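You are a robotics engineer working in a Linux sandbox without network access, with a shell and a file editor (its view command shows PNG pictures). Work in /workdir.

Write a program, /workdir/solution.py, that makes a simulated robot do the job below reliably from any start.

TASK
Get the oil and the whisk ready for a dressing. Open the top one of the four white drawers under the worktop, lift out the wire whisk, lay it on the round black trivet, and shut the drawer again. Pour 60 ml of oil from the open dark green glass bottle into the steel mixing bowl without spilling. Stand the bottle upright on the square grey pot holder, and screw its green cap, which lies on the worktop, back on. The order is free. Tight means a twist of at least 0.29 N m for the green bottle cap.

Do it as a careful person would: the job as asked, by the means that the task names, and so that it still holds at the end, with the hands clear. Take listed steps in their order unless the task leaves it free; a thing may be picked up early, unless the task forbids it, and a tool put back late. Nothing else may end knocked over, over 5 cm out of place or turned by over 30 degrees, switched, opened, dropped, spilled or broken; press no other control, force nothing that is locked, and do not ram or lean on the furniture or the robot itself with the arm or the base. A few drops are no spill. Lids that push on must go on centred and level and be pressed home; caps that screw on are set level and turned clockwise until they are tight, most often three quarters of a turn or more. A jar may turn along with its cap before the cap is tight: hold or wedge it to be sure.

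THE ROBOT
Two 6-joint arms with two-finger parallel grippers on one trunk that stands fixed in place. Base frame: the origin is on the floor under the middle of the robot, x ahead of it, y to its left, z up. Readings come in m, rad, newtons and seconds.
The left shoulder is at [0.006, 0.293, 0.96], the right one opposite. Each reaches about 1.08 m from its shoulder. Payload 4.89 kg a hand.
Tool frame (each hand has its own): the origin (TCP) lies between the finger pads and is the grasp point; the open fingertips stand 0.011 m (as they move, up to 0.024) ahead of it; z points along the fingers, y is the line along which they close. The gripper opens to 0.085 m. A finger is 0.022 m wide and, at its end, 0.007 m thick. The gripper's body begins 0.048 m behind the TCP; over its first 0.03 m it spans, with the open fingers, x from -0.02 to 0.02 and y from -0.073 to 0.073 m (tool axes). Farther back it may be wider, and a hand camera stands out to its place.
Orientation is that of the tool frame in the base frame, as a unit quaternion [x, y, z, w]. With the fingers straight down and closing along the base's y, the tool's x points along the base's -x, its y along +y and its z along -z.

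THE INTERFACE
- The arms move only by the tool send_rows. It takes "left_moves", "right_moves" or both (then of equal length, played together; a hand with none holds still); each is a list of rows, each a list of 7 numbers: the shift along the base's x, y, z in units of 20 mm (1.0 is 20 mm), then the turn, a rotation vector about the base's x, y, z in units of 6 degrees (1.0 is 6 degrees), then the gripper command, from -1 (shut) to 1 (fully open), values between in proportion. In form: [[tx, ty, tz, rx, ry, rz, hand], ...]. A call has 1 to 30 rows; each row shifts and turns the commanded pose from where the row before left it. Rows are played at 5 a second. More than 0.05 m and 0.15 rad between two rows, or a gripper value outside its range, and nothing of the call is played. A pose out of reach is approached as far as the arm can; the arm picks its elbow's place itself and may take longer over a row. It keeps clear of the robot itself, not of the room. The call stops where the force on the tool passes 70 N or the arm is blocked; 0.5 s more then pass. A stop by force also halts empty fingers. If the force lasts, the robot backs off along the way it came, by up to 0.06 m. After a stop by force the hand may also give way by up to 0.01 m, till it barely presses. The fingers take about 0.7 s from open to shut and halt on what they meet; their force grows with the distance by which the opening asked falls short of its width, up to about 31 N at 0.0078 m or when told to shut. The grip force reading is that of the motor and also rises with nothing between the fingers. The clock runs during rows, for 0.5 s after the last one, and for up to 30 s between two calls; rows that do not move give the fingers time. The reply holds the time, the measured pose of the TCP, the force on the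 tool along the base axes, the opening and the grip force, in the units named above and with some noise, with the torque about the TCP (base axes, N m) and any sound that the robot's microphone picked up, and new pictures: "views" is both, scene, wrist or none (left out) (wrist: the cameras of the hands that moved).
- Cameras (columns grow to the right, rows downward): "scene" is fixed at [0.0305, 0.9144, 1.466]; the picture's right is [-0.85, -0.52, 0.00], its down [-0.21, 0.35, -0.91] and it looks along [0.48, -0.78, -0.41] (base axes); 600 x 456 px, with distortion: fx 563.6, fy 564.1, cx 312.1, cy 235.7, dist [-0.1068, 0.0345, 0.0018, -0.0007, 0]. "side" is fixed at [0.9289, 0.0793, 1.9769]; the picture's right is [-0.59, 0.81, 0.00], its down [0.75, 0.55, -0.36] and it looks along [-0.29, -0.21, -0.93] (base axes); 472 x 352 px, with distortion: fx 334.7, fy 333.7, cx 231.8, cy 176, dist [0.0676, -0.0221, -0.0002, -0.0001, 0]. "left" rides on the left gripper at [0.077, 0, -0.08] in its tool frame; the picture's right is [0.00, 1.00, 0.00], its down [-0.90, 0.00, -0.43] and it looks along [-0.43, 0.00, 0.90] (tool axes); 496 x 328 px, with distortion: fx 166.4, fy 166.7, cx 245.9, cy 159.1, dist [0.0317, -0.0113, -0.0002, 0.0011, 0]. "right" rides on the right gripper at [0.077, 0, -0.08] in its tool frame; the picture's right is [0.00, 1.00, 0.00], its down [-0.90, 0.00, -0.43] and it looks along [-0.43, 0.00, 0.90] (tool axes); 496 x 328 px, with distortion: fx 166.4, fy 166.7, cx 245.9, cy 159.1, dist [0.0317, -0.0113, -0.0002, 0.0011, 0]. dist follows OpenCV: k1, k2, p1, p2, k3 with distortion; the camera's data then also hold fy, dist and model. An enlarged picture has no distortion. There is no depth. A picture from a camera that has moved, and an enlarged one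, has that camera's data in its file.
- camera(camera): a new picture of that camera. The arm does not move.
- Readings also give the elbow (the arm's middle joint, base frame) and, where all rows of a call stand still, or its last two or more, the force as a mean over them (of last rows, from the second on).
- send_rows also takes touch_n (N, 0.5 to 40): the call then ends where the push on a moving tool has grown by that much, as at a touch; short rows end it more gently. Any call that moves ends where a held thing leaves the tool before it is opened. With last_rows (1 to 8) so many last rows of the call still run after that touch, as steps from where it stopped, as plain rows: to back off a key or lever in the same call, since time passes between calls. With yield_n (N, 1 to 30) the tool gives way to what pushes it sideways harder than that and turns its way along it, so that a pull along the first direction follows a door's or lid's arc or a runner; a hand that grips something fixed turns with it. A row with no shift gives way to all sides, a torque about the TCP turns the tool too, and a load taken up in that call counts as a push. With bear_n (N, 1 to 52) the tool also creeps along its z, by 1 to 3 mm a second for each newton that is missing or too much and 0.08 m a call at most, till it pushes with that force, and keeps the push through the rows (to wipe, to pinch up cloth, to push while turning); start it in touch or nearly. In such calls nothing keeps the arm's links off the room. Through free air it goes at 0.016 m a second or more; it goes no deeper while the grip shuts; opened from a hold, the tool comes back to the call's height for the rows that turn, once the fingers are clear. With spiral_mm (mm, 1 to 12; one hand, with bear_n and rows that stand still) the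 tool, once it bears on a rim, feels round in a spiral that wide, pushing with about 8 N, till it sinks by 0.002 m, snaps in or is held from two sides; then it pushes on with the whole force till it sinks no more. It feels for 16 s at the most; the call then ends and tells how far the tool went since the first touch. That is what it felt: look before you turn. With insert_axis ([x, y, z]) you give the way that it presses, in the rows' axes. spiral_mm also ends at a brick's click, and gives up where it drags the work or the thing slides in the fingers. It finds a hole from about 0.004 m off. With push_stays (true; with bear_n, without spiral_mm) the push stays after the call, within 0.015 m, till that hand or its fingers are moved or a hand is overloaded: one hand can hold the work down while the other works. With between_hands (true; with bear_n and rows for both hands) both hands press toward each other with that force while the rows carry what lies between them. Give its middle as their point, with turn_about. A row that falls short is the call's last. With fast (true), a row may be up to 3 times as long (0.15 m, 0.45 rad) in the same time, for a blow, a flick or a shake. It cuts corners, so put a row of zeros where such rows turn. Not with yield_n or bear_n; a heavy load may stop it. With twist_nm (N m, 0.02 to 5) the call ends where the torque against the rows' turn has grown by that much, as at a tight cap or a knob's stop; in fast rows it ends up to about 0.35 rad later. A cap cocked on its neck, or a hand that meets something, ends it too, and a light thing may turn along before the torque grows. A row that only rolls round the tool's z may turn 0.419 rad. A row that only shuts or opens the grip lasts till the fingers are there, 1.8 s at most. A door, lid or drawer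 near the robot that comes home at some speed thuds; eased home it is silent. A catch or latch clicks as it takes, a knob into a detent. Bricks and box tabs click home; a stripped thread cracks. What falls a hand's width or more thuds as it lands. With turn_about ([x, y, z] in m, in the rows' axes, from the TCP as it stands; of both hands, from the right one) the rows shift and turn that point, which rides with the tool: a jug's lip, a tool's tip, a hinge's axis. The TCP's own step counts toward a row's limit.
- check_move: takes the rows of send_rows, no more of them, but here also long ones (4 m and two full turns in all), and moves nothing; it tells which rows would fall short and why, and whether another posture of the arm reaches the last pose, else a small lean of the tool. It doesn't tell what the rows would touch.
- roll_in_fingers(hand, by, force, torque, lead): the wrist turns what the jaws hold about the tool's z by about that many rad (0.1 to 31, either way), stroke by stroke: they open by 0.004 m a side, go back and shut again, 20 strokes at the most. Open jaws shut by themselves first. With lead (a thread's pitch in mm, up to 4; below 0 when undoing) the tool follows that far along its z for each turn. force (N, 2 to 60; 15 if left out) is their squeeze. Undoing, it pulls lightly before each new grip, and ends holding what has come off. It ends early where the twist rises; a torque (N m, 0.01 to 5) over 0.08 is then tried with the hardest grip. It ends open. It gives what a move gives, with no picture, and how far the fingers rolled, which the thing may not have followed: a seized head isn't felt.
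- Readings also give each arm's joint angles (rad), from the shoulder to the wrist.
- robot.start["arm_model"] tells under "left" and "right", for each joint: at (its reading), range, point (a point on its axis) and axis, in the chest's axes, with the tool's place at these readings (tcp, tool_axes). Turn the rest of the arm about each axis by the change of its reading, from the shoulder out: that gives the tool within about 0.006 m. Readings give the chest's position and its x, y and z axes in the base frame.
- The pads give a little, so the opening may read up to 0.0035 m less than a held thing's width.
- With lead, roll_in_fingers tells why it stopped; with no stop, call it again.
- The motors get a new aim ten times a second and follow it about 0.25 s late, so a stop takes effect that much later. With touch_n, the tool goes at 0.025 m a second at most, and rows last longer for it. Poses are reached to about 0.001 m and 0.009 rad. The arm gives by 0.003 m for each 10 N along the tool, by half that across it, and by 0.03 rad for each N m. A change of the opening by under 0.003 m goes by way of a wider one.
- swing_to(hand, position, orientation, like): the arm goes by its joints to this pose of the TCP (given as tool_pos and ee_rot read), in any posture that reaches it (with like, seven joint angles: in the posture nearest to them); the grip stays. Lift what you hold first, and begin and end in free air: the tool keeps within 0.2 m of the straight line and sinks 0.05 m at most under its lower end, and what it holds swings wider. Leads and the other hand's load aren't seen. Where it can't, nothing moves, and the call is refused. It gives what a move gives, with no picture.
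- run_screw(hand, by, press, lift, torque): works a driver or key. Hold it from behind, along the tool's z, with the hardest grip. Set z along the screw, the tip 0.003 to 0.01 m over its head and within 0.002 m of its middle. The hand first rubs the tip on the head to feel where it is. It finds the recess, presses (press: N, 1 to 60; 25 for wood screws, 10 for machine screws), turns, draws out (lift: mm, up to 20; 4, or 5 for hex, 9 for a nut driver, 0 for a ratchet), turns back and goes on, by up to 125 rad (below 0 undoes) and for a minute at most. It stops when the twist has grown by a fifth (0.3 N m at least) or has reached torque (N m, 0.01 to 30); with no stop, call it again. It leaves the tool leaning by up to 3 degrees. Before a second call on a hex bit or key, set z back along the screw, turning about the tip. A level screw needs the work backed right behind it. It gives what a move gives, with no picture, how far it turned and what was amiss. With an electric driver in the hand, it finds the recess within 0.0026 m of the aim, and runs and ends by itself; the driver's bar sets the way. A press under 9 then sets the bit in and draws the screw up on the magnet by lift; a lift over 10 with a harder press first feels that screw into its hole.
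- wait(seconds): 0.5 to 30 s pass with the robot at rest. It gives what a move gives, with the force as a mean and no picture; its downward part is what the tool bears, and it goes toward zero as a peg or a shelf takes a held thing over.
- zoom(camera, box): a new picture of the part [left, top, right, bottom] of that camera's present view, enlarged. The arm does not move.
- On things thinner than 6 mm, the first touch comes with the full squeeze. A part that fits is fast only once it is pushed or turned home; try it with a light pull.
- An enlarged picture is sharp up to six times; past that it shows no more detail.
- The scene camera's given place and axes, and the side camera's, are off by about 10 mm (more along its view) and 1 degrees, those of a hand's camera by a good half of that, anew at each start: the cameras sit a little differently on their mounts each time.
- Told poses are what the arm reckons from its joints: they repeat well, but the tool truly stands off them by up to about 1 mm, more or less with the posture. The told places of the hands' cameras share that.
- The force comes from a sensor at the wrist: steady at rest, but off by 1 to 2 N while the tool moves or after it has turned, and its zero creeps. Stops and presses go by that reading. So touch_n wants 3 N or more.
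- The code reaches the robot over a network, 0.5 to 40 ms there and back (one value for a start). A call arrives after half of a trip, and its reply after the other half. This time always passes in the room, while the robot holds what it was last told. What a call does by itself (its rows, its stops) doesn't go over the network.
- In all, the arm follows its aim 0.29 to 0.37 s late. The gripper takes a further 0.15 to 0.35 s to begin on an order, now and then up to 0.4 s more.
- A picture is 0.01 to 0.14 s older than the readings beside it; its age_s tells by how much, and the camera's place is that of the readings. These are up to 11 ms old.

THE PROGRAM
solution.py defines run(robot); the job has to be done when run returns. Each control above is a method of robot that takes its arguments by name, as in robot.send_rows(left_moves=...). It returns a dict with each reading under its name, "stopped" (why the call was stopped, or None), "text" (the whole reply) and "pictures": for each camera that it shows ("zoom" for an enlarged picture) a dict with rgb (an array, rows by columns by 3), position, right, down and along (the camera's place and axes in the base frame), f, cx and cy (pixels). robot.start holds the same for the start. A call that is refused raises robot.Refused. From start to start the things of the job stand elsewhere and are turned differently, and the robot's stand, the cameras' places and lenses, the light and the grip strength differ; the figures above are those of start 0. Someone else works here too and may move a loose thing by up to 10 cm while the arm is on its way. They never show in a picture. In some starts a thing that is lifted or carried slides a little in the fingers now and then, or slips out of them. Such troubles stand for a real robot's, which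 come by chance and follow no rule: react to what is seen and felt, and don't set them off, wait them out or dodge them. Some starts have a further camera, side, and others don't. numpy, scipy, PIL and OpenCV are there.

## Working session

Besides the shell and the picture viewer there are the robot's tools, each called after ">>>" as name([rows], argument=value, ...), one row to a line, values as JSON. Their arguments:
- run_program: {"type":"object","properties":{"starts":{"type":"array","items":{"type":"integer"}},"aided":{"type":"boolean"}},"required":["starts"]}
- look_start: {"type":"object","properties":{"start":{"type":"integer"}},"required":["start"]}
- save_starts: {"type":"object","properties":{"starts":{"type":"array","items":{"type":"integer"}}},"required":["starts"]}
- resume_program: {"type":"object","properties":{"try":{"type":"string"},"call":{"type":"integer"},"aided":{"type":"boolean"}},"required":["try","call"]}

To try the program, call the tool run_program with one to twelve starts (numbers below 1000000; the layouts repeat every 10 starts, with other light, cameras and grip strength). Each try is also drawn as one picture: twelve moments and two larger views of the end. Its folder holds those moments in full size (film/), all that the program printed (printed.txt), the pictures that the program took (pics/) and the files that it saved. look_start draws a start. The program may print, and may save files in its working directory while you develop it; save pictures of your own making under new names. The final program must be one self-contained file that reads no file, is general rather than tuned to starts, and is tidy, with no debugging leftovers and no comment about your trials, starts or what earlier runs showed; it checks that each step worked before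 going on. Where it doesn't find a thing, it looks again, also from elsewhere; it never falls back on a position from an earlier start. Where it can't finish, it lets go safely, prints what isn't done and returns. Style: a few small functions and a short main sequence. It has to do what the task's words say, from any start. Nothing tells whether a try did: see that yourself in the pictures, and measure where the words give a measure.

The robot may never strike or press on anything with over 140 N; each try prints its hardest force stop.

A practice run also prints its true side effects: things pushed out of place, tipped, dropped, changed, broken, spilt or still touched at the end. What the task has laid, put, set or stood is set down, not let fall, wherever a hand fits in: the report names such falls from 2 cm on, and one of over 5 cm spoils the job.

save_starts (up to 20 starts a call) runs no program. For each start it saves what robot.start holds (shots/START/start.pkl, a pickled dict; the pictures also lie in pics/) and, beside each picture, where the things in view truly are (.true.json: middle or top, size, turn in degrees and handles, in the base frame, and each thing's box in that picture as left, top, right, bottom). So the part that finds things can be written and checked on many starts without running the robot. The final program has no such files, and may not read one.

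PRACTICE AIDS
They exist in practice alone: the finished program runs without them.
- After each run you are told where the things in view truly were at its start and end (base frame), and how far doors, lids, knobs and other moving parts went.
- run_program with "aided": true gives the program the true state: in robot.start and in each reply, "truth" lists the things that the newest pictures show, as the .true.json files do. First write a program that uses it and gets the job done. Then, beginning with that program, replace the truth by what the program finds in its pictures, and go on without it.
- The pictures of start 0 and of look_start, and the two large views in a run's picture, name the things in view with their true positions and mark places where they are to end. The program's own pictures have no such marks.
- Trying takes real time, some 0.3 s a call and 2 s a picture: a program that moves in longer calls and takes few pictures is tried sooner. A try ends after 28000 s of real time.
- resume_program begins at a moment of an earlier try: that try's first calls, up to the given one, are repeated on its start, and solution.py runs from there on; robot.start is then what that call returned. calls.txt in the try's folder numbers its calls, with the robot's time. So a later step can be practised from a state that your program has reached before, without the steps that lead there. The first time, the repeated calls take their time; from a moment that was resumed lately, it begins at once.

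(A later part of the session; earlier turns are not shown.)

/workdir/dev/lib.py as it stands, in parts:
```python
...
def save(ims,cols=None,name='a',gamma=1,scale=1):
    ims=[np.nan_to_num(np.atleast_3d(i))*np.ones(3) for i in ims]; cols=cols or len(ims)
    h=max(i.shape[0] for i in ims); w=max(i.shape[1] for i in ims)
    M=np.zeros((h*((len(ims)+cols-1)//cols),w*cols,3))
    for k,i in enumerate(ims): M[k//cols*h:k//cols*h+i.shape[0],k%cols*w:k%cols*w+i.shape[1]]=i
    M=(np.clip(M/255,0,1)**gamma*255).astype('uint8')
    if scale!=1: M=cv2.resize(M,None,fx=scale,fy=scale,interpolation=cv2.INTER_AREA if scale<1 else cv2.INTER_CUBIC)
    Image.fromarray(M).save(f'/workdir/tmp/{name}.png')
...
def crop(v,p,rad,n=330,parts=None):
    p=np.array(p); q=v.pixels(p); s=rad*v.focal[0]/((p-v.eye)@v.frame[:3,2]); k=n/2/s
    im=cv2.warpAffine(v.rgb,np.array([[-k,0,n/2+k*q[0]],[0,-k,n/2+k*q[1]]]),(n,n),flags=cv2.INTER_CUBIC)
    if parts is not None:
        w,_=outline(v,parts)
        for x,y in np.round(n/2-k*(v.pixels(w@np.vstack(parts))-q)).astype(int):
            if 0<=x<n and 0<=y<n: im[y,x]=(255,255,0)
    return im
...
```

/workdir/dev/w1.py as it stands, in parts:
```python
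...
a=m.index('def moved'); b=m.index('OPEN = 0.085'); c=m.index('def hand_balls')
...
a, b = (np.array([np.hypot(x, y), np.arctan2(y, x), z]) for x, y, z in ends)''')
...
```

>>> run_program(starts=[130,131,132,133,134,135,136,137,138,139])

```text
start 130: the program ran to its end; ended at 348 s after 271 calls; force stops 0; side effects: none; picture: runs/025_start130/film.png
truly, at the start (base frame, m): top worktop drawer middle [0.828, -0.329, 0.746], slid to 0.0 (shut 0.0, open 0.475); trivet middle [0.66, -0.381, 0.879], turned -46.0 degrees; olive oil bottle middle [0.932, 0.04, 1.016], turned 148.0 degrees; steel mixing bowl middle [1.065, -0.307, 0.922], turned -49.0 degrees; pot holder middle [0.814, -0.15, 0.876], turned -142.0 degrees
truly, at the end (base frame, m): top worktop drawer middle [0.828, -0.329, 0.746], slid to -0.0 (shut 0.0, open 0.475); whisk middle [0.642, -0.38, 0.913], turned 179.0 degrees; trivet middle [0.66, -0.381, 0.879], turned -46.0 degrees; olive oil bottle middle [0.813, -0.137, 1.026], turned 90.0 degrees; steel mixing bowl middle [1.065, -0.307, 0.922], turned -49.0 degrees; pot holder middle [0.813, -0.152, 0.876], turned -142.0 degrees
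truly, parts that move: top worktop drawer slides from 0 (shut) to 475 (open) mm: 0 at the start, 0 to 416.7 on the way, -0 at the end; second worktop drawer slides from 0 (shut) to 475 (open) mm: 0 at the start, 0 to 0 on the way, 0 at the end; third worktop drawer slides from 0 (shut) to 475 (open) mm: 0 at the start, 0 to 0 on the way, 0 at the end; oven temperature dial turns from 0 (shut) to 280 (open) degrees: 0 at the start, 0 to 0 on the way, 0 at the end; oven timer dial turns from 0 (shut) to 300 (open) degrees: 0 at the start, 0 to 0 on the way, 0 at the end
Done. The bowl shows about 60 ml of oil.

start 131: the program ran to its end; ended at 359 s after 270 calls; force stops 0; side effects: none; picture: runs/025_start131/film.png
truly, at the start (base frame, m): top worktop drawer middle [0.965, 0.192, 0.746], slid to 0.0 (shut 0.0, open 0.475); trivet middle [0.96, 0.023, 0.879], turned 140.0 degrees; olive oil bottle middle [0.68, 0.435, 1.016], turned 96.0 degrees; steel mixing bowl middle [0.901, 0.386, 0.922], turned 136.0 degrees; pot holder middle [0.777, 0.15, 0.876], turned -44.0 degrees
truly, at the end (base frame, m): top worktop drawer middle [0.965, 0.192, 0.746], slid to 0.0 (shut 0.0, open 0.475); whisk middle [0.976, 0.018, 0.913], turned -21.0 degrees; trivet middle [0.96, 0.023, 0.879], turned 140.0 degrees; olive oil bottle middle [0.767, 0.142, 1.026], turned 98.0 degrees; steel mixing bowl middle [0.901, 0.386, 0.922], turned 136.0 degrees; pot holder middle [0.778, 0.15, 0.876], turned -44.0 degrees; green bottle cap middle [0.765, 0.142, 1.165], turned 72.0 degrees
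truly, parts that move: top worktop drawer slides from 0 (shut) to 475 (open) mm: 0 at the start, 0 to 458.1 on the way, 0 at the end; second worktop drawer slides from 0 (shut) to 475 (open) mm: 0 at the start, 0 to 0 on the way, 0 at the end; oven temperature dial turns from 0 (shut) to 280 (open) degrees: 0 at the start, 0 to 0 on the way, 0 at the end; third worktop drawer slides from 0 (shut) to 475 (open) mm: 0 at the start, 0 to 0 on the way, 0 at the end; oven timer dial turns from 0 (shut) to 300 (open) degrees: 0 at the start, 0 to 0 on the way, 0 at the end
Done. The bowl shows about 58 ml of oil.

start 132: the program ran to its end; ended at 406 s after 275 calls; force stops 0; side effects: none; picture: runs/025_start132/film.png
truly, at the start (base frame, m): top worktop drawer middle [0.918, -0.247, 0.746], slid to 0.0 (shut 0.0, open 0.475); trivet middle [0.799, -0.339, 0.879], turned 3.0 degrees; olive oil bottle middle [0.881, 0.206, 1.016], turned 70.0 degrees; steel mixing bowl middle [1.02, -0.05, 0.922], turned -90.0 degrees; pot holder middle [0.8, -0.13, 0.876], turned -90.0 degrees
truly, at the end (base frame, m): top worktop drawer middle [0.918, -0.247, 0.746], slid to 0.0 (shut 0.0, open 0.475); whisk middle [0.81, -0.328, 0.913], turned 40.0 degrees; trivet middle [0.799, -0.339, 0.879], turned 3.0 degrees; olive oil bottle middle [0.788, -0.129, 1.026], turned 1.0 degrees; steel mixing bowl middle [1.02, -0.05, 0.922], turned -90.0 degrees; pot holder middle [0.801, -0.131, 0.876], turned -90.0 degrees; green bottle cap middle [0.786, -0.126, 1.165], turned 63.0 degrees
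truly, parts that move: top worktop drawer slides from 0 (shut) to 475 (open) mm: 0 at the start, 0 to 462.2 on the way, 0 at the end; second worktop drawer slides from 0 (shut) to 475 (open) mm: 0 at the start, 0 to 0 on the way, 0 at the end; oven temperature dial turns from 0 (shut) to 280 (open) degrees: 0 at the start, 0 to 0 on the way, 0 at the end; third worktop drawer slides from 0 (shut) to 475 (open) mm: 0 at the start, 0 to 0 on the way, 0 at the end; oven timer dial turns from 0 (shut) to 300 (open) degrees: 0 at the start, 0 to 0 on the way, 0 at the end; kitchen scale tare button slides from 0 (shut) to 2 (open) mm: -0 at the start, -0 to -0 on the way, -0 at the end
Done. The bowl shows about 58 ml of oil.

start 133: the program ran to its end; ended at 388 s after 289 calls; force stops 0; side effects: none; picture: runs/025_start133/film.png
truly, at the start (base frame, m): top worktop drawer middle [0.93, 0.156, 0.746], slid to 0.0 (shut 0.0, open 0.475); trivet middle [0.927, -0.042, 0.879], turned 50.0 degrees; olive oil bottle middle [0.478, 0.332, 1.016], turned -53.0 degrees; steel mixing bowl middle [0.969, 0.4, 0.922], turned -46.0 degrees; pot holder middle [0.734, 0.12, 0.876], turned 45.0 degrees
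truly, at the end (base frame, m): top worktop drawer middle [0.93, 0.156, 0.746], slid to -0.0 (shut 0.0, open 0.475); whisk middle [0.9, 0.023, 0.913], turned 79.0 degrees; trivet middle [0.9, 0.002, 0.879], turned 50.0 degrees; olive oil bottle middle [0.734, 0.097, 1.026], turned -32.0 degrees; steel mixing bowl middle [0.969, 0.4, 0.922], turned -46.0 degrees; pot holder middle [0.735, 0.121, 0.876], turned 45.0 degrees; green bottle cap middle [0.733, 0.095, 1.164], turned 61.0 degrees
truly, parts that move: top worktop drawer slides from 0 (shut) to 475 (open) mm: 0 at the start, 0 to 458.7 on the way, -0 at the end; second worktop drawer slides from 0 (shut) to 475 (open) mm: 0 at the start, 0 to 0 on the way, 0 at the end; oven temperature dial turns from 0 (shut) to 280 (open) degrees: 0 at the start, 0 to 0 on the way, 0 at the end; third worktop drawer slides from 0 (shut) to 475 (open) mm: 0 at the start, 0 to 0 on the way, 0 at the end; oven timer dial turns from 0 (shut) to 300 (open) degrees: 0 at the start, 0 to 0 on the way, 0 at the end; kitchen scale tare button slides from 0 (shut) to 2 (open) mm: -0 at the start, -0 to -0 on the way, -0 at the end; dial turns from 0 (shut) to 355 (open) degrees: 0 at the start, 0 to 0 on the way, 0 at the end
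pour_oil: the bottle has slid far in the fingers
Done. The bowl shows about 59 ml of oil.

start 134: the program ran to its end; ended at 371 s after 285 calls; force stops 0; side effects: none; picture: runs/025_start134/film.png
truly, at the start (base frame, m): top worktop drawer middle [0.895, 0.262, 0.746], slid to 0.0 (shut 0.0, open 0.475); trivet middle [0.874, 0.078, 0.879], turned -46.0 degrees; olive oil bottle middle [0.503, 0.556, 1.016], turned 28.0 degrees; steel mixing bowl middle [0.87, 0.52, 0.922], turned 45.0 degrees; pot holder middle [0.728, 0.261, 0.876], turned -45.0 degrees
truly, at the end (base frame, m): top worktop drawer middle [0.895, 0.262, 0.746], slid to 0.0 (shut 0.0, open 0.475); whisk middle [0.886, 0.075, 0.913], turned -20.0 degrees; trivet middle [0.874, 0.078, 0.879], turned -46.0 degrees; olive oil bottle middle [0.715, 0.249, 1.026], turned -1.0 degrees; steel mixing bowl middle [0.87, 0.52, 0.922], turned 45.0 degrees; pot holder middle [0.728, 0.261, 0.876], turned -45.0 degrees; green bottle cap middle [0.712, 0.249, 1.165], turned 44.0 degrees
truly, parts that move: top worktop drawer slides from 0 (shut) to 475 (open) mm: 0 at the start, 0 to 458.9 on the way, 0 at the end; second worktop drawer slides from 0 (shut) to 475 (open) mm: 0 at the start, 0 to 0 on the way, 0 at the end; oven temperature dial turns from 0 (shut) to 280 (open) degrees: 0 at the start, 0 to 0 on the way, 0 at the end; oven timer dial turns from 0 (shut) to 300 (open) degrees: 0 at the start, 0 to 0 on the way, 0 at the end; third worktop drawer slides from 0 (shut) to 475 (open) mm: 0 at the start, 0 to 0 on the way, 0 at the end; kitchen scale tare button slides from 0 (shut) to 2 (open) mm: -0 at the start, -0 to -0 on the way, -0 at the end
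Done. The bowl shows about 59 ml of oil.

start 135: the program ran to its end; ended at 351 s after 271 calls; force stops 0; side effects: none; picture: runs/025_start135/film.png
truly, at the start (base frame, m): top worktop drawer middle [0.895, 0.192, 0.746], slid to 0.0 (shut 0.0, open 0.475); trivet middle [0.928, -0.02, 0.879], turned -50.0 degrees; olive oil bottle middle [0.488, 0.374, 1.016], turned 16.0 degrees; steel mixing bowl middle [0.876, 0.413, 0.922], turned -25.0 degrees; pot holder middle [0.741, 0.129, 0.876], turned 159.0 degrees
truly, at the end (base frame, m): top worktop drawer middle [0.895, 0.192, 0.746], slid to -0.0 (shut 0.0, open 0.475); whisk middle [0.946, -0.013, 0.913], turned 20.0 degrees; trivet middle [0.928, -0.02, 0.879], turned -50.0 degrees; olive oil bottle middle [0.753, 0.141, 1.026], turned 11.0 degrees; steel mixing bowl middle [0.876, 0.413, 0.922], turned -25.0 degrees; pot holder middle [0.74, 0.128, 0.876], turned 159.0 degrees; green bottle cap middle [0.756, 0.142, 1.165], turned 39.0 degrees
truly, parts that move: top worktop drawer slides from 0 (shut) to 475 (open) mm: 0 at the start, 0 to 456.1 on the way, -0 at the end; second worktop drawer slides from 0 (shut) to 475 (open) mm: 0 at the start, 0 to 0 on the way, 0 at the end; oven temperature dial turns from 0 (shut) to 280 (open) degrees: 0 at the start, 0 to 0 on the way, 0 at the end; third worktop drawer slides from 0 (shut) to 475 (open) mm: 0 at the start, 0 to 0 on the way, 0 at the end; oven timer dial turns from 0 (shut) to 300 (open) degrees: 0 at the start, 0 to 0 on the way, 0 at the end; kitchen scale tare button slides from 0 (shut) to 2 (open) mm: -0 at the start, -0 to -0 on the way, -0 at the end; dial turns from 0 (shut) to 355 (open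) degrees: 0 at the start, 0 to 0 on the way, 0 at the end
Done. The bowl shows about 58 ml of oil.

start 136: the program ran to its end; ended at 352 s after 269 calls; force stops 0; side effects: none; picture: runs/025_start136/film.png
truly, at the start (base frame, m): top worktop drawer middle [0.93, 0.157, 0.746], slid to 0.0 (shut 0.0, open 0.475); trivet middle [0.972, -0.064, 0.879], turned -49.0 degrees; olive oil bottle middle [0.491, 0.42, 1.016], turned 1.0 degrees; steel mixing bowl middle [0.974, 0.442, 0.922], turned -126.0 degrees; pot holder middle [0.789, 0.093, 0.876], turned 125.0 degrees
truly, at the end (base frame, m): top worktop drawer middle [0.93, 0.157, 0.746], slid to 0.0 (shut 0.0, open 0.475); whisk middle [0.989, -0.057, 0.913], turned 20.0 degrees; trivet middle [0.972, -0.064, 0.879], turned -49.0 degrees; olive oil bottle middle [0.799, 0.096, 1.026], turned -1.0 degrees; steel mixing bowl middle [0.974, 0.442, 0.922], turned -126.0 degrees; pot holder middle [0.788, 0.094, 0.876], turned 125.0 degrees
truly, parts that move: top worktop drawer slides from 0 (shut) to 475 (open) mm: 0 at the start, 0 to 457.9 on the way, 0 at the end; second worktop drawer slides from 0 (shut) to 475 (open) mm: 0 at the start, 0 to 0 on the way, 0 at the end; oven temperature dial turns from 0 (shut) to 280 (open) degrees: 0 at the start, 0 to 0 on the way, 0 at the end; third worktop drawer slides from 0 (shut) to 475 (open) mm: 0 at the start, 0 to 0 on the way, 0 at the end; oven timer dial turns from 0 (shut) to 300 (open) degrees: 0 at the start, 0 to 0 on the way, 0 at the end; kitchen scale tare button slides from 0 (shut) to 2 (open) mm: -0 at the start, -0 to -0 on the way, -0 at the end
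Done. The bowl shows about 60 ml of oil.

start 137: the program ran to its end; ended at 364 s after 275 calls; force stops 0; side effects: none; picture: runs/025_start137/film.png
truly, at the start (base frame, m): top worktop drawer middle [0.965, 0.263, 0.746], slid to 0.0 (shut 0.0, open 0.475); trivet middle [0.989, 0.03, 0.879], turned -130.0 degrees; olive oil bottle middle [0.725, 0.399, 1.016], turned 171.0 degrees; steel mixing bowl middle [0.898, 0.474, 0.922], turned -45.0 degrees; pot holder middle [0.842, 0.195, 0.876], turned -23.0 degrees
truly, at the end (base frame, m): top worktop drawer middle [0.965, 0.263, 0.746], slid to 0.0 (shut 0.0, open 0.475); whisk middle [1.023, 0.078, 0.913], turned -171.0 degrees; trivet middle [1.04, 0.08, 0.879], turned -131.0 degrees; olive oil bottle middle [0.836, 0.176, 1.026], turned 108.0 degrees; steel mixing bowl middle [0.898, 0.474, 0.922], turned -45.0 degrees; pot holder middle [0.843, 0.195, 0.876], turned -23.0 degrees
truly, parts that move: top worktop drawer slides from 0 (shut) to 475 (open) mm: 0 at the start, 0 to 457.5 on the way, 0 at the end; second worktop drawer slides from 0 (shut) to 475 (open) mm: 0 at the start, 0 to 0 on the way, 0 at the end; oven temperature dial turns from 0 (shut) to 280 (open) degrees: 0 at the start, 0 to 0 on the way, 0 at the end; third worktop drawer slides from 0 (shut) to 475 (open) mm: 0 at the start, 0 to 0 on the way, 0 at the end; oven timer dial turns from 0 (shut) to 300 (open) degrees: 0 at the start, 0 to 0 on the way, 0 at the end; kitchen scale tare button slides from 0 (shut) to 2 (open) mm: -0 at the start, -0 to -0 on the way, -0 at the end
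Done. The bowl shows about 63 ml of oil.

start 138: the program ran to its end; ended at 381 s after 324 calls; force stops 0; side effects: none; picture: runs/025_start138/film.png
truly, at the start (base frame, m): top worktop drawer middle [0.758, -0.258, 0.746], slid to 0.0 (shut 0.0, open 0.475); trivet middle [0.579, -0.231, 0.879], turned 162.0 degrees; olive oil bottle middle [0.957, 0.04, 1.016], turned 70.0 degrees; steel mixing bowl middle [0.969, -0.24, 0.922], turned 122.0 degrees; pot holder middle [0.756, -0.092, 0.876], turned -135.0 degrees
truly, at the end (base frame, m): top worktop drawer middle [0.758, -0.258, 0.746], slid to 0.0 (shut 0.0, open 0.475); whisk middle [0.579, -0.246, 0.913], turned -99.0 degrees; trivet middle [0.579, -0.231, 0.879], turned 162.0 degrees; olive oil bottle middle [0.747, -0.082, 1.026], turned 0.0 degrees; steel mixing bowl middle [0.969, -0.24, 0.922], turned 122.0 degrees; pot holder middle [0.756, -0.093, 0.876], turned -135.0 degrees; green bottle cap middle [0.747, -0.079, 1.165], turned 19.0 degrees
truly, parts that move: top worktop drawer slides from 0 (shut) to 475 (open) mm: 0 at the start, 0 to 337.8 on the way, 0 at the end; second worktop drawer slides from 0 (shut) to 475 (open) mm: 0 at the start, 0 to 0 on the way, 0 at the end; oven temperature dial turns from 0 (shut) to 280 (open) degrees: 0 at the start, 0 to 0 on the way, 0 at the end; third worktop drawer slides from 0 (shut) to 475 (open) mm: 0 at the start, 0 to 0 on the way, 0 at the end; oven timer dial turns from 0 (shut) to 300 (open) degrees: 0 at the start, 0 to 0 on the way, 0 at the end; kitchen scale tare button slides from 0 (shut) to 2 (open) mm: -0 at the start, -0 to -0 on the way, -0 at the end
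Done. The bowl shows about 57 ml of oil.

start 139: the program ran to its end; ended at 336 s after 266 calls; force stops 0; side effects: none; picture: runs/025_start139/film.png
truly, at the start (base frame, m): top worktop drawer middle [0.824, 0.404, 0.746], slid to 0.0 (shut 0.0, open 0.475); trivet middle [0.853, 0.168, 0.879], turned 60.0 degrees; olive oil bottle middle [0.479, 0.695, 1.016], turned -111.0 degrees; steel mixing bowl middle [0.868, 0.701, 0.922], turned -141.0 degrees; pot holder middle [0.641, 0.409, 0.876], turned -43.0 degrees; green bottle cap middle [0.523, 0.467, 0.881], turned -45.0 degrees
truly, at the end (base frame, m): top worktop drawer middle [0.824, 0.404, 0.746], slid to -0.0 (shut 0.0, open 0.475); whisk middle [0.849, 0.181, 0.913], turned 109.0 degrees; trivet middle [0.853, 0.168, 0.879], turned 60.0 degrees; olive oil bottle middle [0.629, 0.402, 1.026], turned 178.0 degrees; steel mixing bowl middle [0.868, 0.701, 0.922], turned -141.0 degrees; pot holder middle [0.643, 0.409, 0.876], turned -43.0 degrees; green bottle cap middle [0.626, 0.402, 1.165], turned 42.0 degrees
truly, parts that move: top worktop drawer slides from 0 (shut) to 475 (open) mm: 0 at the start, 0 to 428.9 on the way, -0 at the end; second worktop drawer slides from 0 (shut) to 475 (open) mm: 0 at the start, 0 to 0 on the way, 0 at the end; oven temperature dial turns from 0 (shut) to 280 (open) degrees: 0 at the start, 0 to 0 on the way, 0 at the end; third worktop drawer slides from 0 (shut) to 475 (open) mm: 0 at the start, 0 to 0 on the way, 0 at the end; oven timer dial turns from 0 (shut) to 300 (open) degrees: 0 at the start, 0 to 0 on the way, 0 at the end; kitchen scale tare button slides from 0 (shut) to 2 (open) mm: -0 at the start, -0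 to -0 on the way, -0 at the end
Done. The bowl shows about 60 ml of oil.
```

```bash
cd /workdir/runs; ls 025_start133 025_start133/film; ls 025_start133/pics | tail -8; python3 - <<'EOF'
from PIL import Image, ImageDraw
import glob,json
W=Image.new('RGB',(5*300,2*330))
for k,s in enumerate(range(130,140)):
    fs=sorted(glob.glob(f'025_start{s}/pics/*.png'))
    im=Image.open(fs[-1]).convert('RGB'); w,h=im.size
    im=im.crop((w//2-h*150//330,0,w//2+h*150//330,h)).resize((300,330)).point(lambda v:int(255*(v/255)**0.7))
    ImageDraw.Draw(im).text((4,4),str(s),fill='yellow'); W.paste(im,(k%5*300,k//5*330))
W.save('/workdir/tmp/a.png')
EOF
```

```text
025_start133:
calls.txt
film
film.png
pics
printed.txt
solution.py

025_start133/film:
00_0s.png
01_20s.png
02_56s.png
03_77s.png
04_100s.png
05_128s.png
06_157s.png
07_197s.png
08_231s.png
09_277s.png
10_346s.png
11_388s.png
283_zoom.json
283_zoom.png
284_zoom.json
284_zoom.png
324_zoom.json
324_zoom.png
325_zoom.json
325_zoom.png
```

View /workdir/tmp/a.png

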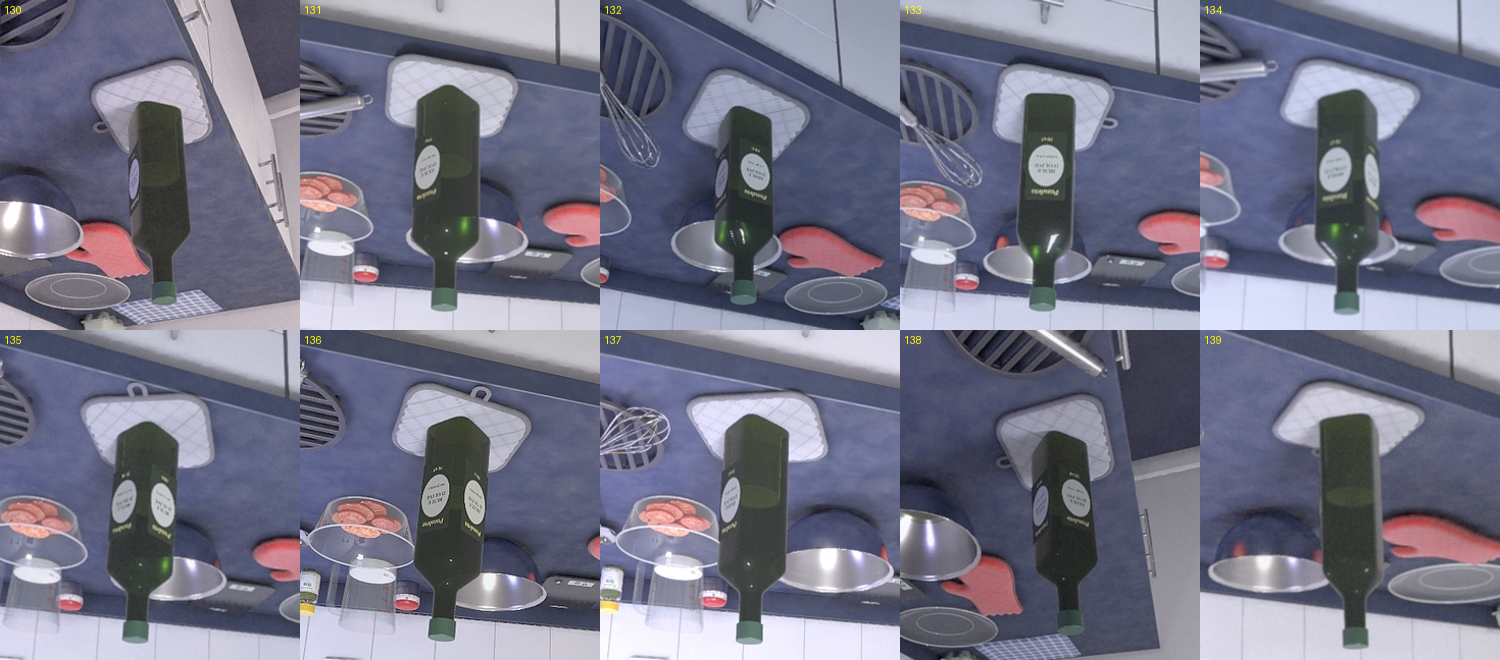

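View /workdir/runs/025_start133/film.png

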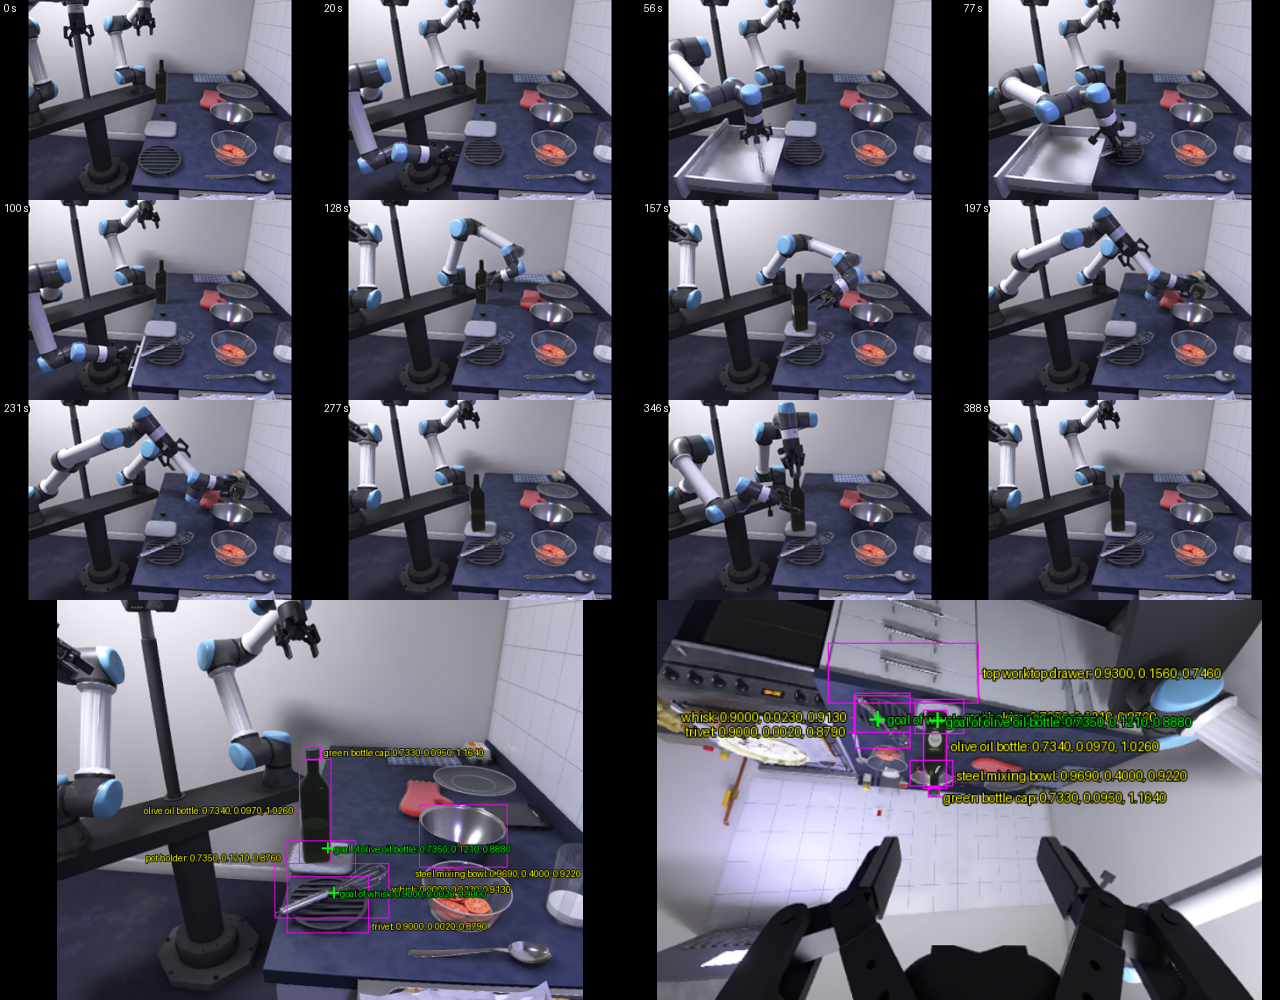

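>>> run_program(starts=[140,141,142,143,144,145,146,147,148,149,150,152])

```text
start 140: the program ran to its end; ended at 343 s after 263 calls; force stops 0; side effects: none; picture: runs/026_start140/film.png
truly, at the start (base frame, m): top worktop drawer middle [0.828, -0.329, 0.746], slid to 0.0 (shut 0.0, open 0.475); trivet middle [0.66, -0.381, 0.879], turned -46.0 degrees; olive oil bottle middle [0.932, 0.04, 1.016], turned 148.0 degrees; steel mixing bowl middle [1.065, -0.307, 0.922], turned -49.0 degrees; pot holder middle [0.814, -0.15, 0.876], turned -142.0 degrees
truly, at the end (base frame, m): top worktop drawer middle [0.828, -0.329, 0.746], slid to -0.0 (shut 0.0, open 0.475); whisk middle [0.643, -0.382, 0.913], turned 179.0 degrees; trivet middle [0.66, -0.381, 0.879], turned -46.0 degrees; olive oil bottle middle [0.807, -0.139, 1.026], turned 85.0 degrees; steel mixing bowl middle [1.065, -0.307, 0.922], turned -49.0 degrees; pot holder middle [0.814, -0.152, 0.876], turned -142.0 degrees
truly, parts that move: top worktop drawer slides from 0 (shut) to 475 (open) mm: 0 at the start, 0 to 416.3 on the way, -0 at the end; second worktop drawer slides from 0 (shut) to 475 (open) mm: 0 at the start, 0 to 0 on the way, 0 at the end; third worktop drawer slides from 0 (shut) to 475 (open) mm: 0 at the start, 0 to 0 on the way, 0 at the end; oven temperature dial turns from 0 (shut) to 280 (open) degrees: 0 at the start, 0 to 0 on the way, 0 at the end; oven timer dial turns from 0 (shut) to 300 (open) degrees: 0 at the start, 0 to 0 on the way, 0 at the end
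Done. The bowl shows about 58 ml of oil.

start 141: the program ran to its end; ended at 395 s after 309 calls; force stops 0; side effects: none; picture: runs/026_start141/film.png
truly, at the start (base frame, m): top worktop drawer middle [0.965, 0.192, 0.746], slid to 0.0 (shut 0.0, open 0.475); trivet middle [0.96, 0.024, 0.879], turned 140.0 degrees; olive oil bottle middle [0.679, 0.435, 1.016], turned 96.0 degrees; steel mixing bowl middle [0.901, 0.386, 0.922], turned 136.0 degrees; pot holder middle [0.777, 0.151, 0.876], turned -44.0 degrees
truly, at the end (base frame, m): top worktop drawer middle [0.965, 0.192, 0.746], slid to -0.0 (shut 0.0, open 0.475); whisk middle [0.972, 0.014, 0.909], turned -7.0 degrees; trivet middle [0.96, 0.024, 0.879], turned 140.0 degrees; olive oil bottle middle [0.77, 0.141, 1.026], turned 98.0 degrees; steel mixing bowl middle [0.901, 0.386, 0.922], turned 136.0 degrees; pot holder middle [0.778, 0.15, 0.876], turned -44.0 degrees; green bottle cap middle [0.767, 0.142, 1.165], turned 78.0 degrees
truly, parts that move: top worktop drawer slides from 0 (shut) to 475 (open) mm: 0 at the start, 0 to 457.8 on the way, -0 at the end; second worktop drawer slides from 0 (shut) to 475 (open) mm: 0 at the start, 0 to 0 on the way, 0 at the end; oven temperature dial turns from 0 (shut) to 280 (open) degrees: 0 at the start, 0 to 0 on the way, 0 at the end; third worktop drawer slides from 0 (shut) to 475 (open) mm: 0 at the start, 0 to 0 on the way, 0 at the end; oven timer dial turns from 0 (shut) to 300 (open) degrees: 0 at the start, 0 to 0 on the way, 0 at the end
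move_whisk: the whisk slipped out of the left hand
put_back: the left arm fell short: stopped in row 1 (left hand): the held thing left the tool; the commanded pose is now the measured one
move_whisk: the whisk slipped out of the left hand
Done. The bowl shows about 59 ml of oil.

start 142: the program ran to its end; ended at 737 s after 591 calls; force stops 0; side effects: olive oil/cap on the floor; picture: runs/026_start142/film.png
truly, at the start (base frame, m): top worktop drawer middle [0.918, -0.247, 0.746], slid to 0.0 (shut 0.0, open 0.475); trivet middle [0.799, -0.339, 0.879], turned 3.0 degrees; olive oil bottle middle [0.881, 0.206, 1.016], turned 70.0 degrees; steel mixing bowl middle [1.02, -0.05, 0.922], turned -90.0 degrees; pot holder middle [0.8, -0.13, 0.876], turned -90.0 degrees
truly, at the end (base frame, m): top worktop drawer middle [0.918, -0.247, 0.746], slid to 0.0 (shut 0.0, open 0.475); whisk middle [0.807, -0.33, 0.913], turned 40.0 degrees; trivet middle [0.799, -0.339, 0.879], turned 3.0 degrees; olive oil bottle middle [0.784, -0.13, 1.026], turned 0.0 degrees; steel mixing bowl middle [1.02, -0.05, 0.922], turned -90.0 degrees; pot holder middle [0.8, -0.13, 0.876], turned -90.0 degrees
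truly, parts that move: top worktop drawer slides from 0 (shut) to 475 (open) mm: 0 at the start, 0 to 465.1 on the way, 0 at the end; second worktop drawer slides from 0 (shut) to 475 (open) mm: 0 at the start, 0 to 0 on the way, 0 at the end; oven temperature dial turns from 0 (shut) to 280 (open) degrees: 0 at the start, 0 to 0 on the way, 0 at the end; third worktop drawer slides from 0 (shut) to 475 (open) mm: 0 at the start, 0 to 0 on the way, 0 at the end; oven timer dial turns from 0 (shut) to 300 (open) degrees: 0 at the start, 0 to 0 on the way, 0 at the end; right base cupboard door turns from 0 (shut) to 108 (open) degrees: 0 at the start, 0 to 0 on the way, 0 at the end
cap_bottle: the cap slipped out of the right hand
cap_bottle: the cap slipped out of the right hand
cap_bottle: the cap isn't to be seen
cap_bottle: the cap isn't to be seen
cap_bottle: the cap isn't to be seen
Not done: cap screwed tight. The bowl shows about 60 ml of oil.

start 143: the program ran to its end; ended at 349 s after 268 calls; force stops 0; side effects: none; picture: runs/026_start143/film.png
truly, at the start (base frame, m): top worktop drawer middle [0.93, 0.156, 0.746], slid to 0.0 (shut 0.0, open 0.475); trivet middle [0.927, -0.042, 0.879], turned 50.0 degrees; olive oil bottle middle [0.478, 0.332, 1.016], turned -53.0 degrees; steel mixing bowl middle [0.969, 0.4, 0.922], turned -46.0 degrees; pot holder middle [0.734, 0.12, 0.876], turned 45.0 degrees
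truly, at the end (base frame, m): top worktop drawer middle [0.93, 0.156, 0.746], slid to 0.0 (shut 0.0, open 0.475); whisk middle [0.948, -0.043, 0.913], turned -1.0 degrees; trivet middle [0.927, -0.042, 0.879], turned 50.0 degrees; olive oil bottle middle [0.742, 0.107, 1.026], turned -91.0 degrees; steel mixing bowl middle [0.969, 0.4, 0.922], turned -46.0 degrees; pot holder middle [0.735, 0.121, 0.876], turned 45.0 degrees; green bottle cap middle [0.742, 0.104, 1.165], turned 71.0 degrees
truly, parts that move: top worktop drawer slides from 0 (shut) to 475 (open) mm: 0 at the start, 0 to 456.7 on the way, 0 at the end; second worktop drawer slides from 0 (shut) to 475 (open) mm: 0 at the start, 0 to 0 on the way, 0 at the end; oven temperature dial turns from 0 (shut) to 280 (open) degrees: 0 at the start, 0 to 0 on the way, 0 at the end; third worktop drawer slides from 0 (shut) to 475 (open) mm: 0 at the start, 0 to 0 on the way, 0 at the end; oven timer dial turns from 0 (shut) to 300 (open) degrees: 0 at the start, 0 to 0 on the way, 0 at the end; kitchen scale tare button slides from 0 (shut) to 2 (open) mm: -0 at the start, -0 to -0 on the way, -0 at the end; dial turns from 0 (shut) to 355 (open) degrees: 0 at the start, 0 to 0 on the way, 0 at the end
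Done. The bowl shows about 59 ml of oil.

start 144: the program ran to its end; ended at 379 s after 265 calls; force stops 0; side effects: none; picture: runs/026_start144/film.png
truly, at the start (base frame, m): top worktop drawer middle [0.895, 0.263, 0.746], slid to 0.0 (shut 0.0, open 0.475); trivet middle [0.874, 0.078, 0.879], turned -46.0 degrees; olive oil bottle middle [0.503, 0.557, 1.016], turned 28.0 degrees; steel mixing bowl middle [0.87, 0.52, 0.922], turned 45.0 degrees; pot holder middle [0.728, 0.262, 0.876], turned -45.0 degrees
truly, at the end (base frame, m): top worktop drawer middle [0.895, 0.263, 0.746], slid to -0.0 (shut 0.0, open 0.475); whisk middle [0.887, 0.075, 0.913], turned -20.0 degrees; trivet middle [0.874, 0.078, 0.879], turned -46.0 degrees; olive oil bottle middle [0.717, 0.251, 1.026], turned -2.0 degrees; steel mixing bowl middle [0.87, 0.52, 0.922], turned 45.0 degrees; pot holder middle [0.73, 0.262, 0.876], turned -45.0 degrees; green bottle cap middle [0.714, 0.251, 1.165], turned 40.0 degrees
truly, parts that move: top worktop drawer slides from 0 (shut) to 475 (open) mm: 0 at the start, 0 to 460.8 on the way, -0 at the end; second worktop drawer slides from 0 (shut) to 475 (open) mm: 0 at the start, 0 to 0 on the way, 0 at the end; oven temperature dial turns from 0 (shut) to 280 (open) degrees: 0 at the start, 0 to 0 on the way, 0 at the end; third worktop drawer slides from 0 (shut) to 475 (open) mm: 0 at the start, 0 to 0 on the way, 0 at the end; oven timer dial turns from 0 (shut) to 300 (open) degrees: 0 at the start, 0 to 0 on the way, 0 at the end; kitchen scale tare button slides from 0 (shut) to 2 (open) mm: -0 at the start, -0 to -0 on the way, -0 at the end
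Done. The bowl shows about 57 ml of oil.

start 145: the program ran to its end; ended at 409 s after 281 calls; force stops 0; side effects: none; picture: runs/026_start145/film.png
truly, at the start (base frame, m): top worktop drawer middle [0.895, 0.192, 0.746], slid to 0.0 (shut 0.0, open 0.475); trivet middle [0.928, -0.02, 0.879], turned -50.0 degrees; olive oil bottle middle [0.488, 0.374, 1.016], turned 16.0 degrees; steel mixing bowl middle [0.876, 0.413, 0.922], turned -25.0 degrees; pot holder middle [0.741, 0.129, 0.876], turned 159.0 degrees; green bottle cap middle [0.594, 0.255, 0.881], turned -45.0 degrees
truly, at the end (base frame, m): top worktop drawer middle [0.895, 0.192, 0.746], slid to 0.0 (shut 0.0, open 0.475); whisk middle [0.95, -0.01, 0.913], turned 20.0 degrees; trivet middle [0.928, -0.02, 0.879], turned -50.0 degrees; olive oil bottle middle [0.745, 0.141, 1.026], turned 8.0 degrees; steel mixing bowl middle [0.876, 0.413, 0.922], turned -25.0 degrees; pot holder middle [0.739, 0.128, 0.876], turned 159.0 degrees; green bottle cap middle [0.748, 0.142, 1.165], turned 59.0 degrees
truly, parts that move: top worktop drawer slides from 0 (shut) to 475 (open) mm: 0 at the start, 0 to 457.9 on the way, 0 at the end; second worktop drawer slides from 0 (shut) to 475 (open) mm: 0 at the start, 0 to 0 on the way, 0 at the end; oven temperature dial turns from 0 (shut) to 280 (open) degrees: 0 at the start, 0 to 0 on the way, 0 at the end; third worktop drawer slides from 0 (shut) to 475 (open) mm: 0 at the start, 0 to 0 on the way, 0 at the end; oven timer dial turns from 0 (shut) to 300 (open) degrees: 0 at the start, 0 to 0 on the way, 0 at the end; dial turns from 0 (shut) to 355 (open) degrees: 0 at the start, 0 to 0 on the way, 0 at the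 end; kitchen scale tare button slides from 0 (shut) to 2 (open) mm: -0 at the start, -0 to -0 on the way, -0 at the end
Done. The bowl shows about 60 ml of oil.

start 146: the program ran to its end; ended at 361 s after 267 calls; force stops 0; side effects: none; picture: runs/026_start146/film.png
truly, at the start (base frame, m): top worktop drawer middle [0.93, 0.156, 0.746], slid to 0.0 (shut 0.0, open 0.475); trivet middle [0.972, -0.064, 0.879], turned -49.0 degrees; olive oil bottle middle [0.491, 0.42, 1.016], turned 1.0 degrees; steel mixing bowl middle [0.974, 0.441, 0.922], turned -126.0 degrees; pot holder middle [0.789, 0.093, 0.876], turned 125.0 degrees
truly, at the end (base frame, m): top worktop drawer middle [0.93, 0.156, 0.746], slid to 0.0 (shut 0.0, open 0.475); whisk middle [0.993, -0.059, 0.913], turned 19.0 degrees; trivet middle [0.972, -0.064, 0.879], turned -49.0 degrees; olive oil bottle middle [0.8, 0.086, 1.026], turned 0.0 degrees; steel mixing bowl middle [0.974, 0.441, 0.922], turned -126.0 degrees; pot holder middle [0.788, 0.093, 0.876], turned 125.0 degrees
truly, parts that move: top worktop drawer slides from 0 (shut) to 475 (open) mm: 0 at the start, 0 to 459.7 on the way, 0 at the end; second worktop drawer slides from 0 (shut) to 475 (open) mm: 0 at the start, 0 to 0 on the way, 0 at the end; oven temperature dial turns from 0 (shut) to 280 (open) degrees: 0 at the start, 0 to 0 on the way, 0 at the end; third worktop drawer slides from 0 (shut) to 475 (open) mm: 0 at the start, 0 to 0 on the way, 0 at the end; oven timer dial turns from 0 (shut) to 300 (open) degrees: 0 at the start, 0 to 0 on the way, 0 at the end; kitchen scale tare button slides from 0 (shut) to 2 (open) mm: -0 at the start, -0 to -0 on the way, -0 at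 the end; dial turns from 0 (shut) to 355 (open) degrees: 0 at the start, 0 to 0 on the way, 0 at the end
Done. The bowl shows about 60 ml of oil.

start 147: the program ran to its end; ended at 345 s after 262 calls; force stops 0; side effects: none; picture: runs/026_start147/film.png
truly, at the start (base frame, m): top worktop drawer middle [0.965, 0.263, 0.746], slid to 0.0 (shut 0.0, open 0.475); trivet middle [0.989, 0.03, 0.879], turned -130.0 degrees; olive oil bottle middle [0.725, 0.399, 1.016], turned 171.0 degrees; steel mixing bowl middle [0.898, 0.474, 0.922], turned -45.0 degrees; pot holder middle [0.842, 0.195, 0.876], turned -23.0 degrees; green bottle cap middle [0.665, 0.326, 0.881], turned -45.0 degrees
truly, at the end (base frame, m): top worktop drawer middle [0.965, 0.263, 0.746], slid to -0.0 (shut 0.0, open 0.475); whisk middle [0.974, 0.026, 0.913], turned -170.0 degrees; trivet middle [0.989, 0.03, 0.879], turned -130.0 degrees; olive oil bottle middle [0.837, 0.18, 1.026], turned 107.0 degrees; steel mixing bowl middle [0.898, 0.474, 0.922], turned -45.0 degrees; pot holder middle [0.843, 0.194, 0.876], turned -23.0 degrees
truly, parts that move: top worktop drawer slides from 0 (shut) to 475 (open) mm: 0 at the start, 0 to 457.1 on the way, -0 at the end; second worktop drawer slides from 0 (shut) to 475 (open) mm: 0 at the start, 0 to 0 on the way, 0 at the end; oven temperature dial turns from 0 (shut) to 280 (open) degrees: 0 at the start, 0 to 0 on the way, 0 at the end; third worktop drawer slides from 0 (shut) to 475 (open) mm: 0 at the start, 0 to 0 on the way, 0 at the end; oven timer dial turns from 0 (shut) to 300 (open) degrees: 0 at the start, 0 to 0 on the way, 0 at the end; kitchen scale tare button slides from 0 (shut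) to 2 (open) mm: -0 at the start, -0 to -0 on the way, -0 at the end
Done. The bowl shows about 58 ml of oil.

start 148: the program ran to its end; ended at 368 s after 306 calls; force stops 0; side effects: none; picture: runs/026_start148/film.png
truly, at the start (base frame, m): top worktop drawer middle [0.758, -0.258, 0.746], slid to 0.0 (shut 0.0, open 0.475); trivet middle [0.579, -0.231, 0.879], turned 162.0 degrees; olive oil bottle middle [0.957, 0.04, 1.016], turned 70.0 degrees; steel mixing bowl middle [0.969, -0.24, 0.922], turned 122.0 degrees; pot holder middle [0.756, -0.092, 0.876], turned -135.0 degrees
truly, at the end (base frame, m): top worktop drawer middle [0.758, -0.258, 0.746], slid to 0.0 (shut 0.0, open 0.475); whisk middle [0.592, -0.228, 0.913], turned 1.0 degrees; trivet middle [0.579, -0.231, 0.879], turned 162.0 degrees; olive oil bottle middle [0.746, -0.075, 1.026], turned -2.0 degrees; steel mixing bowl middle [0.969, -0.24, 0.922], turned 122.0 degrees; pot holder middle [0.757, -0.092, 0.876], turned -135.0 degrees; green bottle cap middle [0.746, -0.072, 1.165], turned 23.0 degrees
truly, parts that move: top worktop drawer slides from 0 (shut) to 475 (open) mm: 0 at the start, 0 to 339.6 on the way, 0 at the end; second worktop drawer slides from 0 (shut) to 475 (open) mm: 0 at the start, 0 to 0 on the way, 0 at the end; oven temperature dial turns from 0 (shut) to 280 (open) degrees: 0 at the start, 0 to 0 on the way, 0 at the end; third worktop drawer slides from 0 (shut) to 475 (open) mm: 0 at the start, 0 to 0 on the way, 0 at the end; oven timer dial turns from 0 (shut) to 300 (open) degrees: 0 at the start, 0 to 0 on the way, 0 at the end; kitchen scale tare button slides from 0 (shut) to 2 (open) mm: -0 at the start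, -0 to -0 on the way, -0 at the end
Done. The bowl shows about 57 ml of oil.

start 149: the program ran to its end; ended at 371 s after 266 calls; force stops 0; side effects: none; picture: runs/026_start149/film.png
truly, at the start (base frame, m): top worktop drawer middle [0.824, 0.404, 0.746], slid to 0.0 (shut 0.0, open 0.475); trivet middle [0.853, 0.168, 0.879], turned 60.0 degrees; olive oil bottle middle [0.478, 0.695, 1.016], turned -110.0 degrees; steel mixing bowl middle [0.868, 0.702, 0.922], turned -141.0 degrees; pot holder middle [0.641, 0.409, 0.876], turned -43.0 degrees
truly, at the end (base frame, m): top worktop drawer middle [0.824, 0.404, 0.746], slid to 0.0 (shut 0.0, open 0.475); whisk middle [0.845, 0.178, 0.913], turned 120.0 degrees; trivet middle [0.853, 0.168, 0.879], turned 60.0 degrees; olive oil bottle middle [0.631, 0.4, 1.026], turned 178.0 degrees; steel mixing bowl middle [0.868, 0.702, 0.922], turned -141.0 degrees; pot holder middle [0.643, 0.41, 0.876], turned -43.0 degrees; green bottle cap middle [0.628, 0.4, 1.165], turned 51.0 degrees
truly, parts that move: top worktop drawer slides from 0 (shut) to 475 (open) mm: 0 at the start, 0 to 428.9 on the way, 0 at the end; second worktop drawer slides from 0 (shut) to 475 (open) mm: 0 at the start, 0 to 0 on the way, 0 at the end; oven temperature dial turns from 0 (shut) to 280 (open) degrees: 0 at the start, 0 to 0 on the way, 0 at the end; third worktop drawer slides from 0 (shut) to 475 (open) mm: 0 at the start, 0 to 0 on the way, 0 at the end; oven timer dial turns from 0 (shut) to 300 (open) degrees: 0 at the start, 0 to 0 on the way, 0 at the end; kitchen scale tare button slides from 0 (shut) to 2 (open) mm: -0 at the start, -0 to -0 on the way, -0 at the end; dial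 turns from 0 (shut) to 355 (open) degrees: 0 at the start, 0 to 0 on the way, 0 at the end
Done. The bowl shows about 62 ml of oil.

start 150: the program ran to its end; ended at 346 s after 264 calls; force stops 0; side effects: none; picture: runs/026_start150/film.png
truly, at the start (base frame, m): top worktop drawer middle [0.828, -0.329, 0.746], slid to 0.0 (shut 0.0, open 0.475); trivet middle [0.66, -0.381, 0.879], turned -46.0 degrees; olive oil bottle middle [0.932, 0.04, 1.016], turned 148.0 degrees; steel mixing bowl middle [1.065, -0.307, 0.922], turned -49.0 degrees; pot holder middle [0.814, -0.15, 0.876], turned -142.0 degrees
truly, at the end (base frame, m): top worktop drawer middle [0.828, -0.329, 0.746], slid to 0.0 (shut 0.0, open 0.475); whisk middle [0.643, -0.383, 0.913], turned 179.0 degrees; trivet middle [0.66, -0.381, 0.879], turned -46.0 degrees; olive oil bottle middle [0.806, -0.137, 1.026], turned 89.0 degrees; steel mixing bowl middle [1.065, -0.307, 0.922], turned -49.0 degrees; pot holder middle [0.813, -0.151, 0.876], turned -142.0 degrees
truly, parts that move: top worktop drawer slides from 0 (shut) to 475 (open) mm: 0 at the start, 0 to 419.5 on the way, 0 at the end; second worktop drawer slides from 0 (shut) to 475 (open) mm: 0 at the start, 0 to 0 on the way, 0 at the end; third worktop drawer slides from 0 (shut) to 475 (open) mm: 0 at the start, 0 to 0 on the way, 0 at the end; oven temperature dial turns from 0 (shut) to 280 (open) degrees: 0 at the start, 0 to 0 on the way, 0 at the end; oven timer dial turns from 0 (shut) to 300 (open) degrees: 0 at the start, 0 to 0 on the way, 0 at the end
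Done. The bowl shows about 59 ml of oil.

start 152: the program ran to its end; ended at 373 s after 272 calls; force stops 0; side effects: none; picture: runs/026_start152/film.png
truly, at the start (base frame, m): top worktop drawer middle [0.918, -0.247, 0.746], slid to 0.0 (shut 0.0, open 0.475); trivet middle [0.799, -0.339, 0.879], turned 3.0 degrees; olive oil bottle middle [0.881, 0.206, 1.016], turned 70.0 degrees; steel mixing bowl middle [1.02, -0.05, 0.922], turned -90.0 degrees; pot holder middle [0.8, -0.13, 0.876], turned -90.0 degrees
truly, at the end (base frame, m): top worktop drawer middle [0.918, -0.247, 0.746], slid to -0.0 (shut 0.0, open 0.475); whisk middle [0.814, -0.347, 0.913], turned -41.0 degrees; trivet middle [0.799, -0.339, 0.879], turned 3.0 degrees; olive oil bottle middle [0.788, -0.132, 1.026], turned 2.0 degrees; steel mixing bowl middle [1.02, -0.05, 0.922], turned -90.0 degrees; pot holder middle [0.801, -0.132, 0.876], turned -90.0 degrees; green bottle cap middle [0.786, -0.13, 1.165], turned 27.0 degrees
truly, parts that move: top worktop drawer slides from 0 (shut) to 475 (open) mm: 0 at the start, 0 to 463 on the way, -0 at the end; second worktop drawer slides from 0 (shut) to 475 (open) mm: 0 at the start, 0 to 0 on the way, 0 at the end; oven temperature dial turns from 0 (shut) to 280 (open) degrees: 0 at the start, 0 to 0 on the way, 0 at the end; third worktop drawer slides from 0 (shut) to 475 (open) mm: 0 at the start, 0 to 0 on the way, 0 at the end; oven timer dial turns from 0 (shut) to 300 (open) degrees: 0 at the start, 0 to 0 on the way, 0 at the end; kitchen scale tare button slides from 0 (shut) to 2 (open) mm: -0 at the start, -0 to -0 on the way, -0 at the end
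Done. The bowl shows about 58 ml of oil.
```

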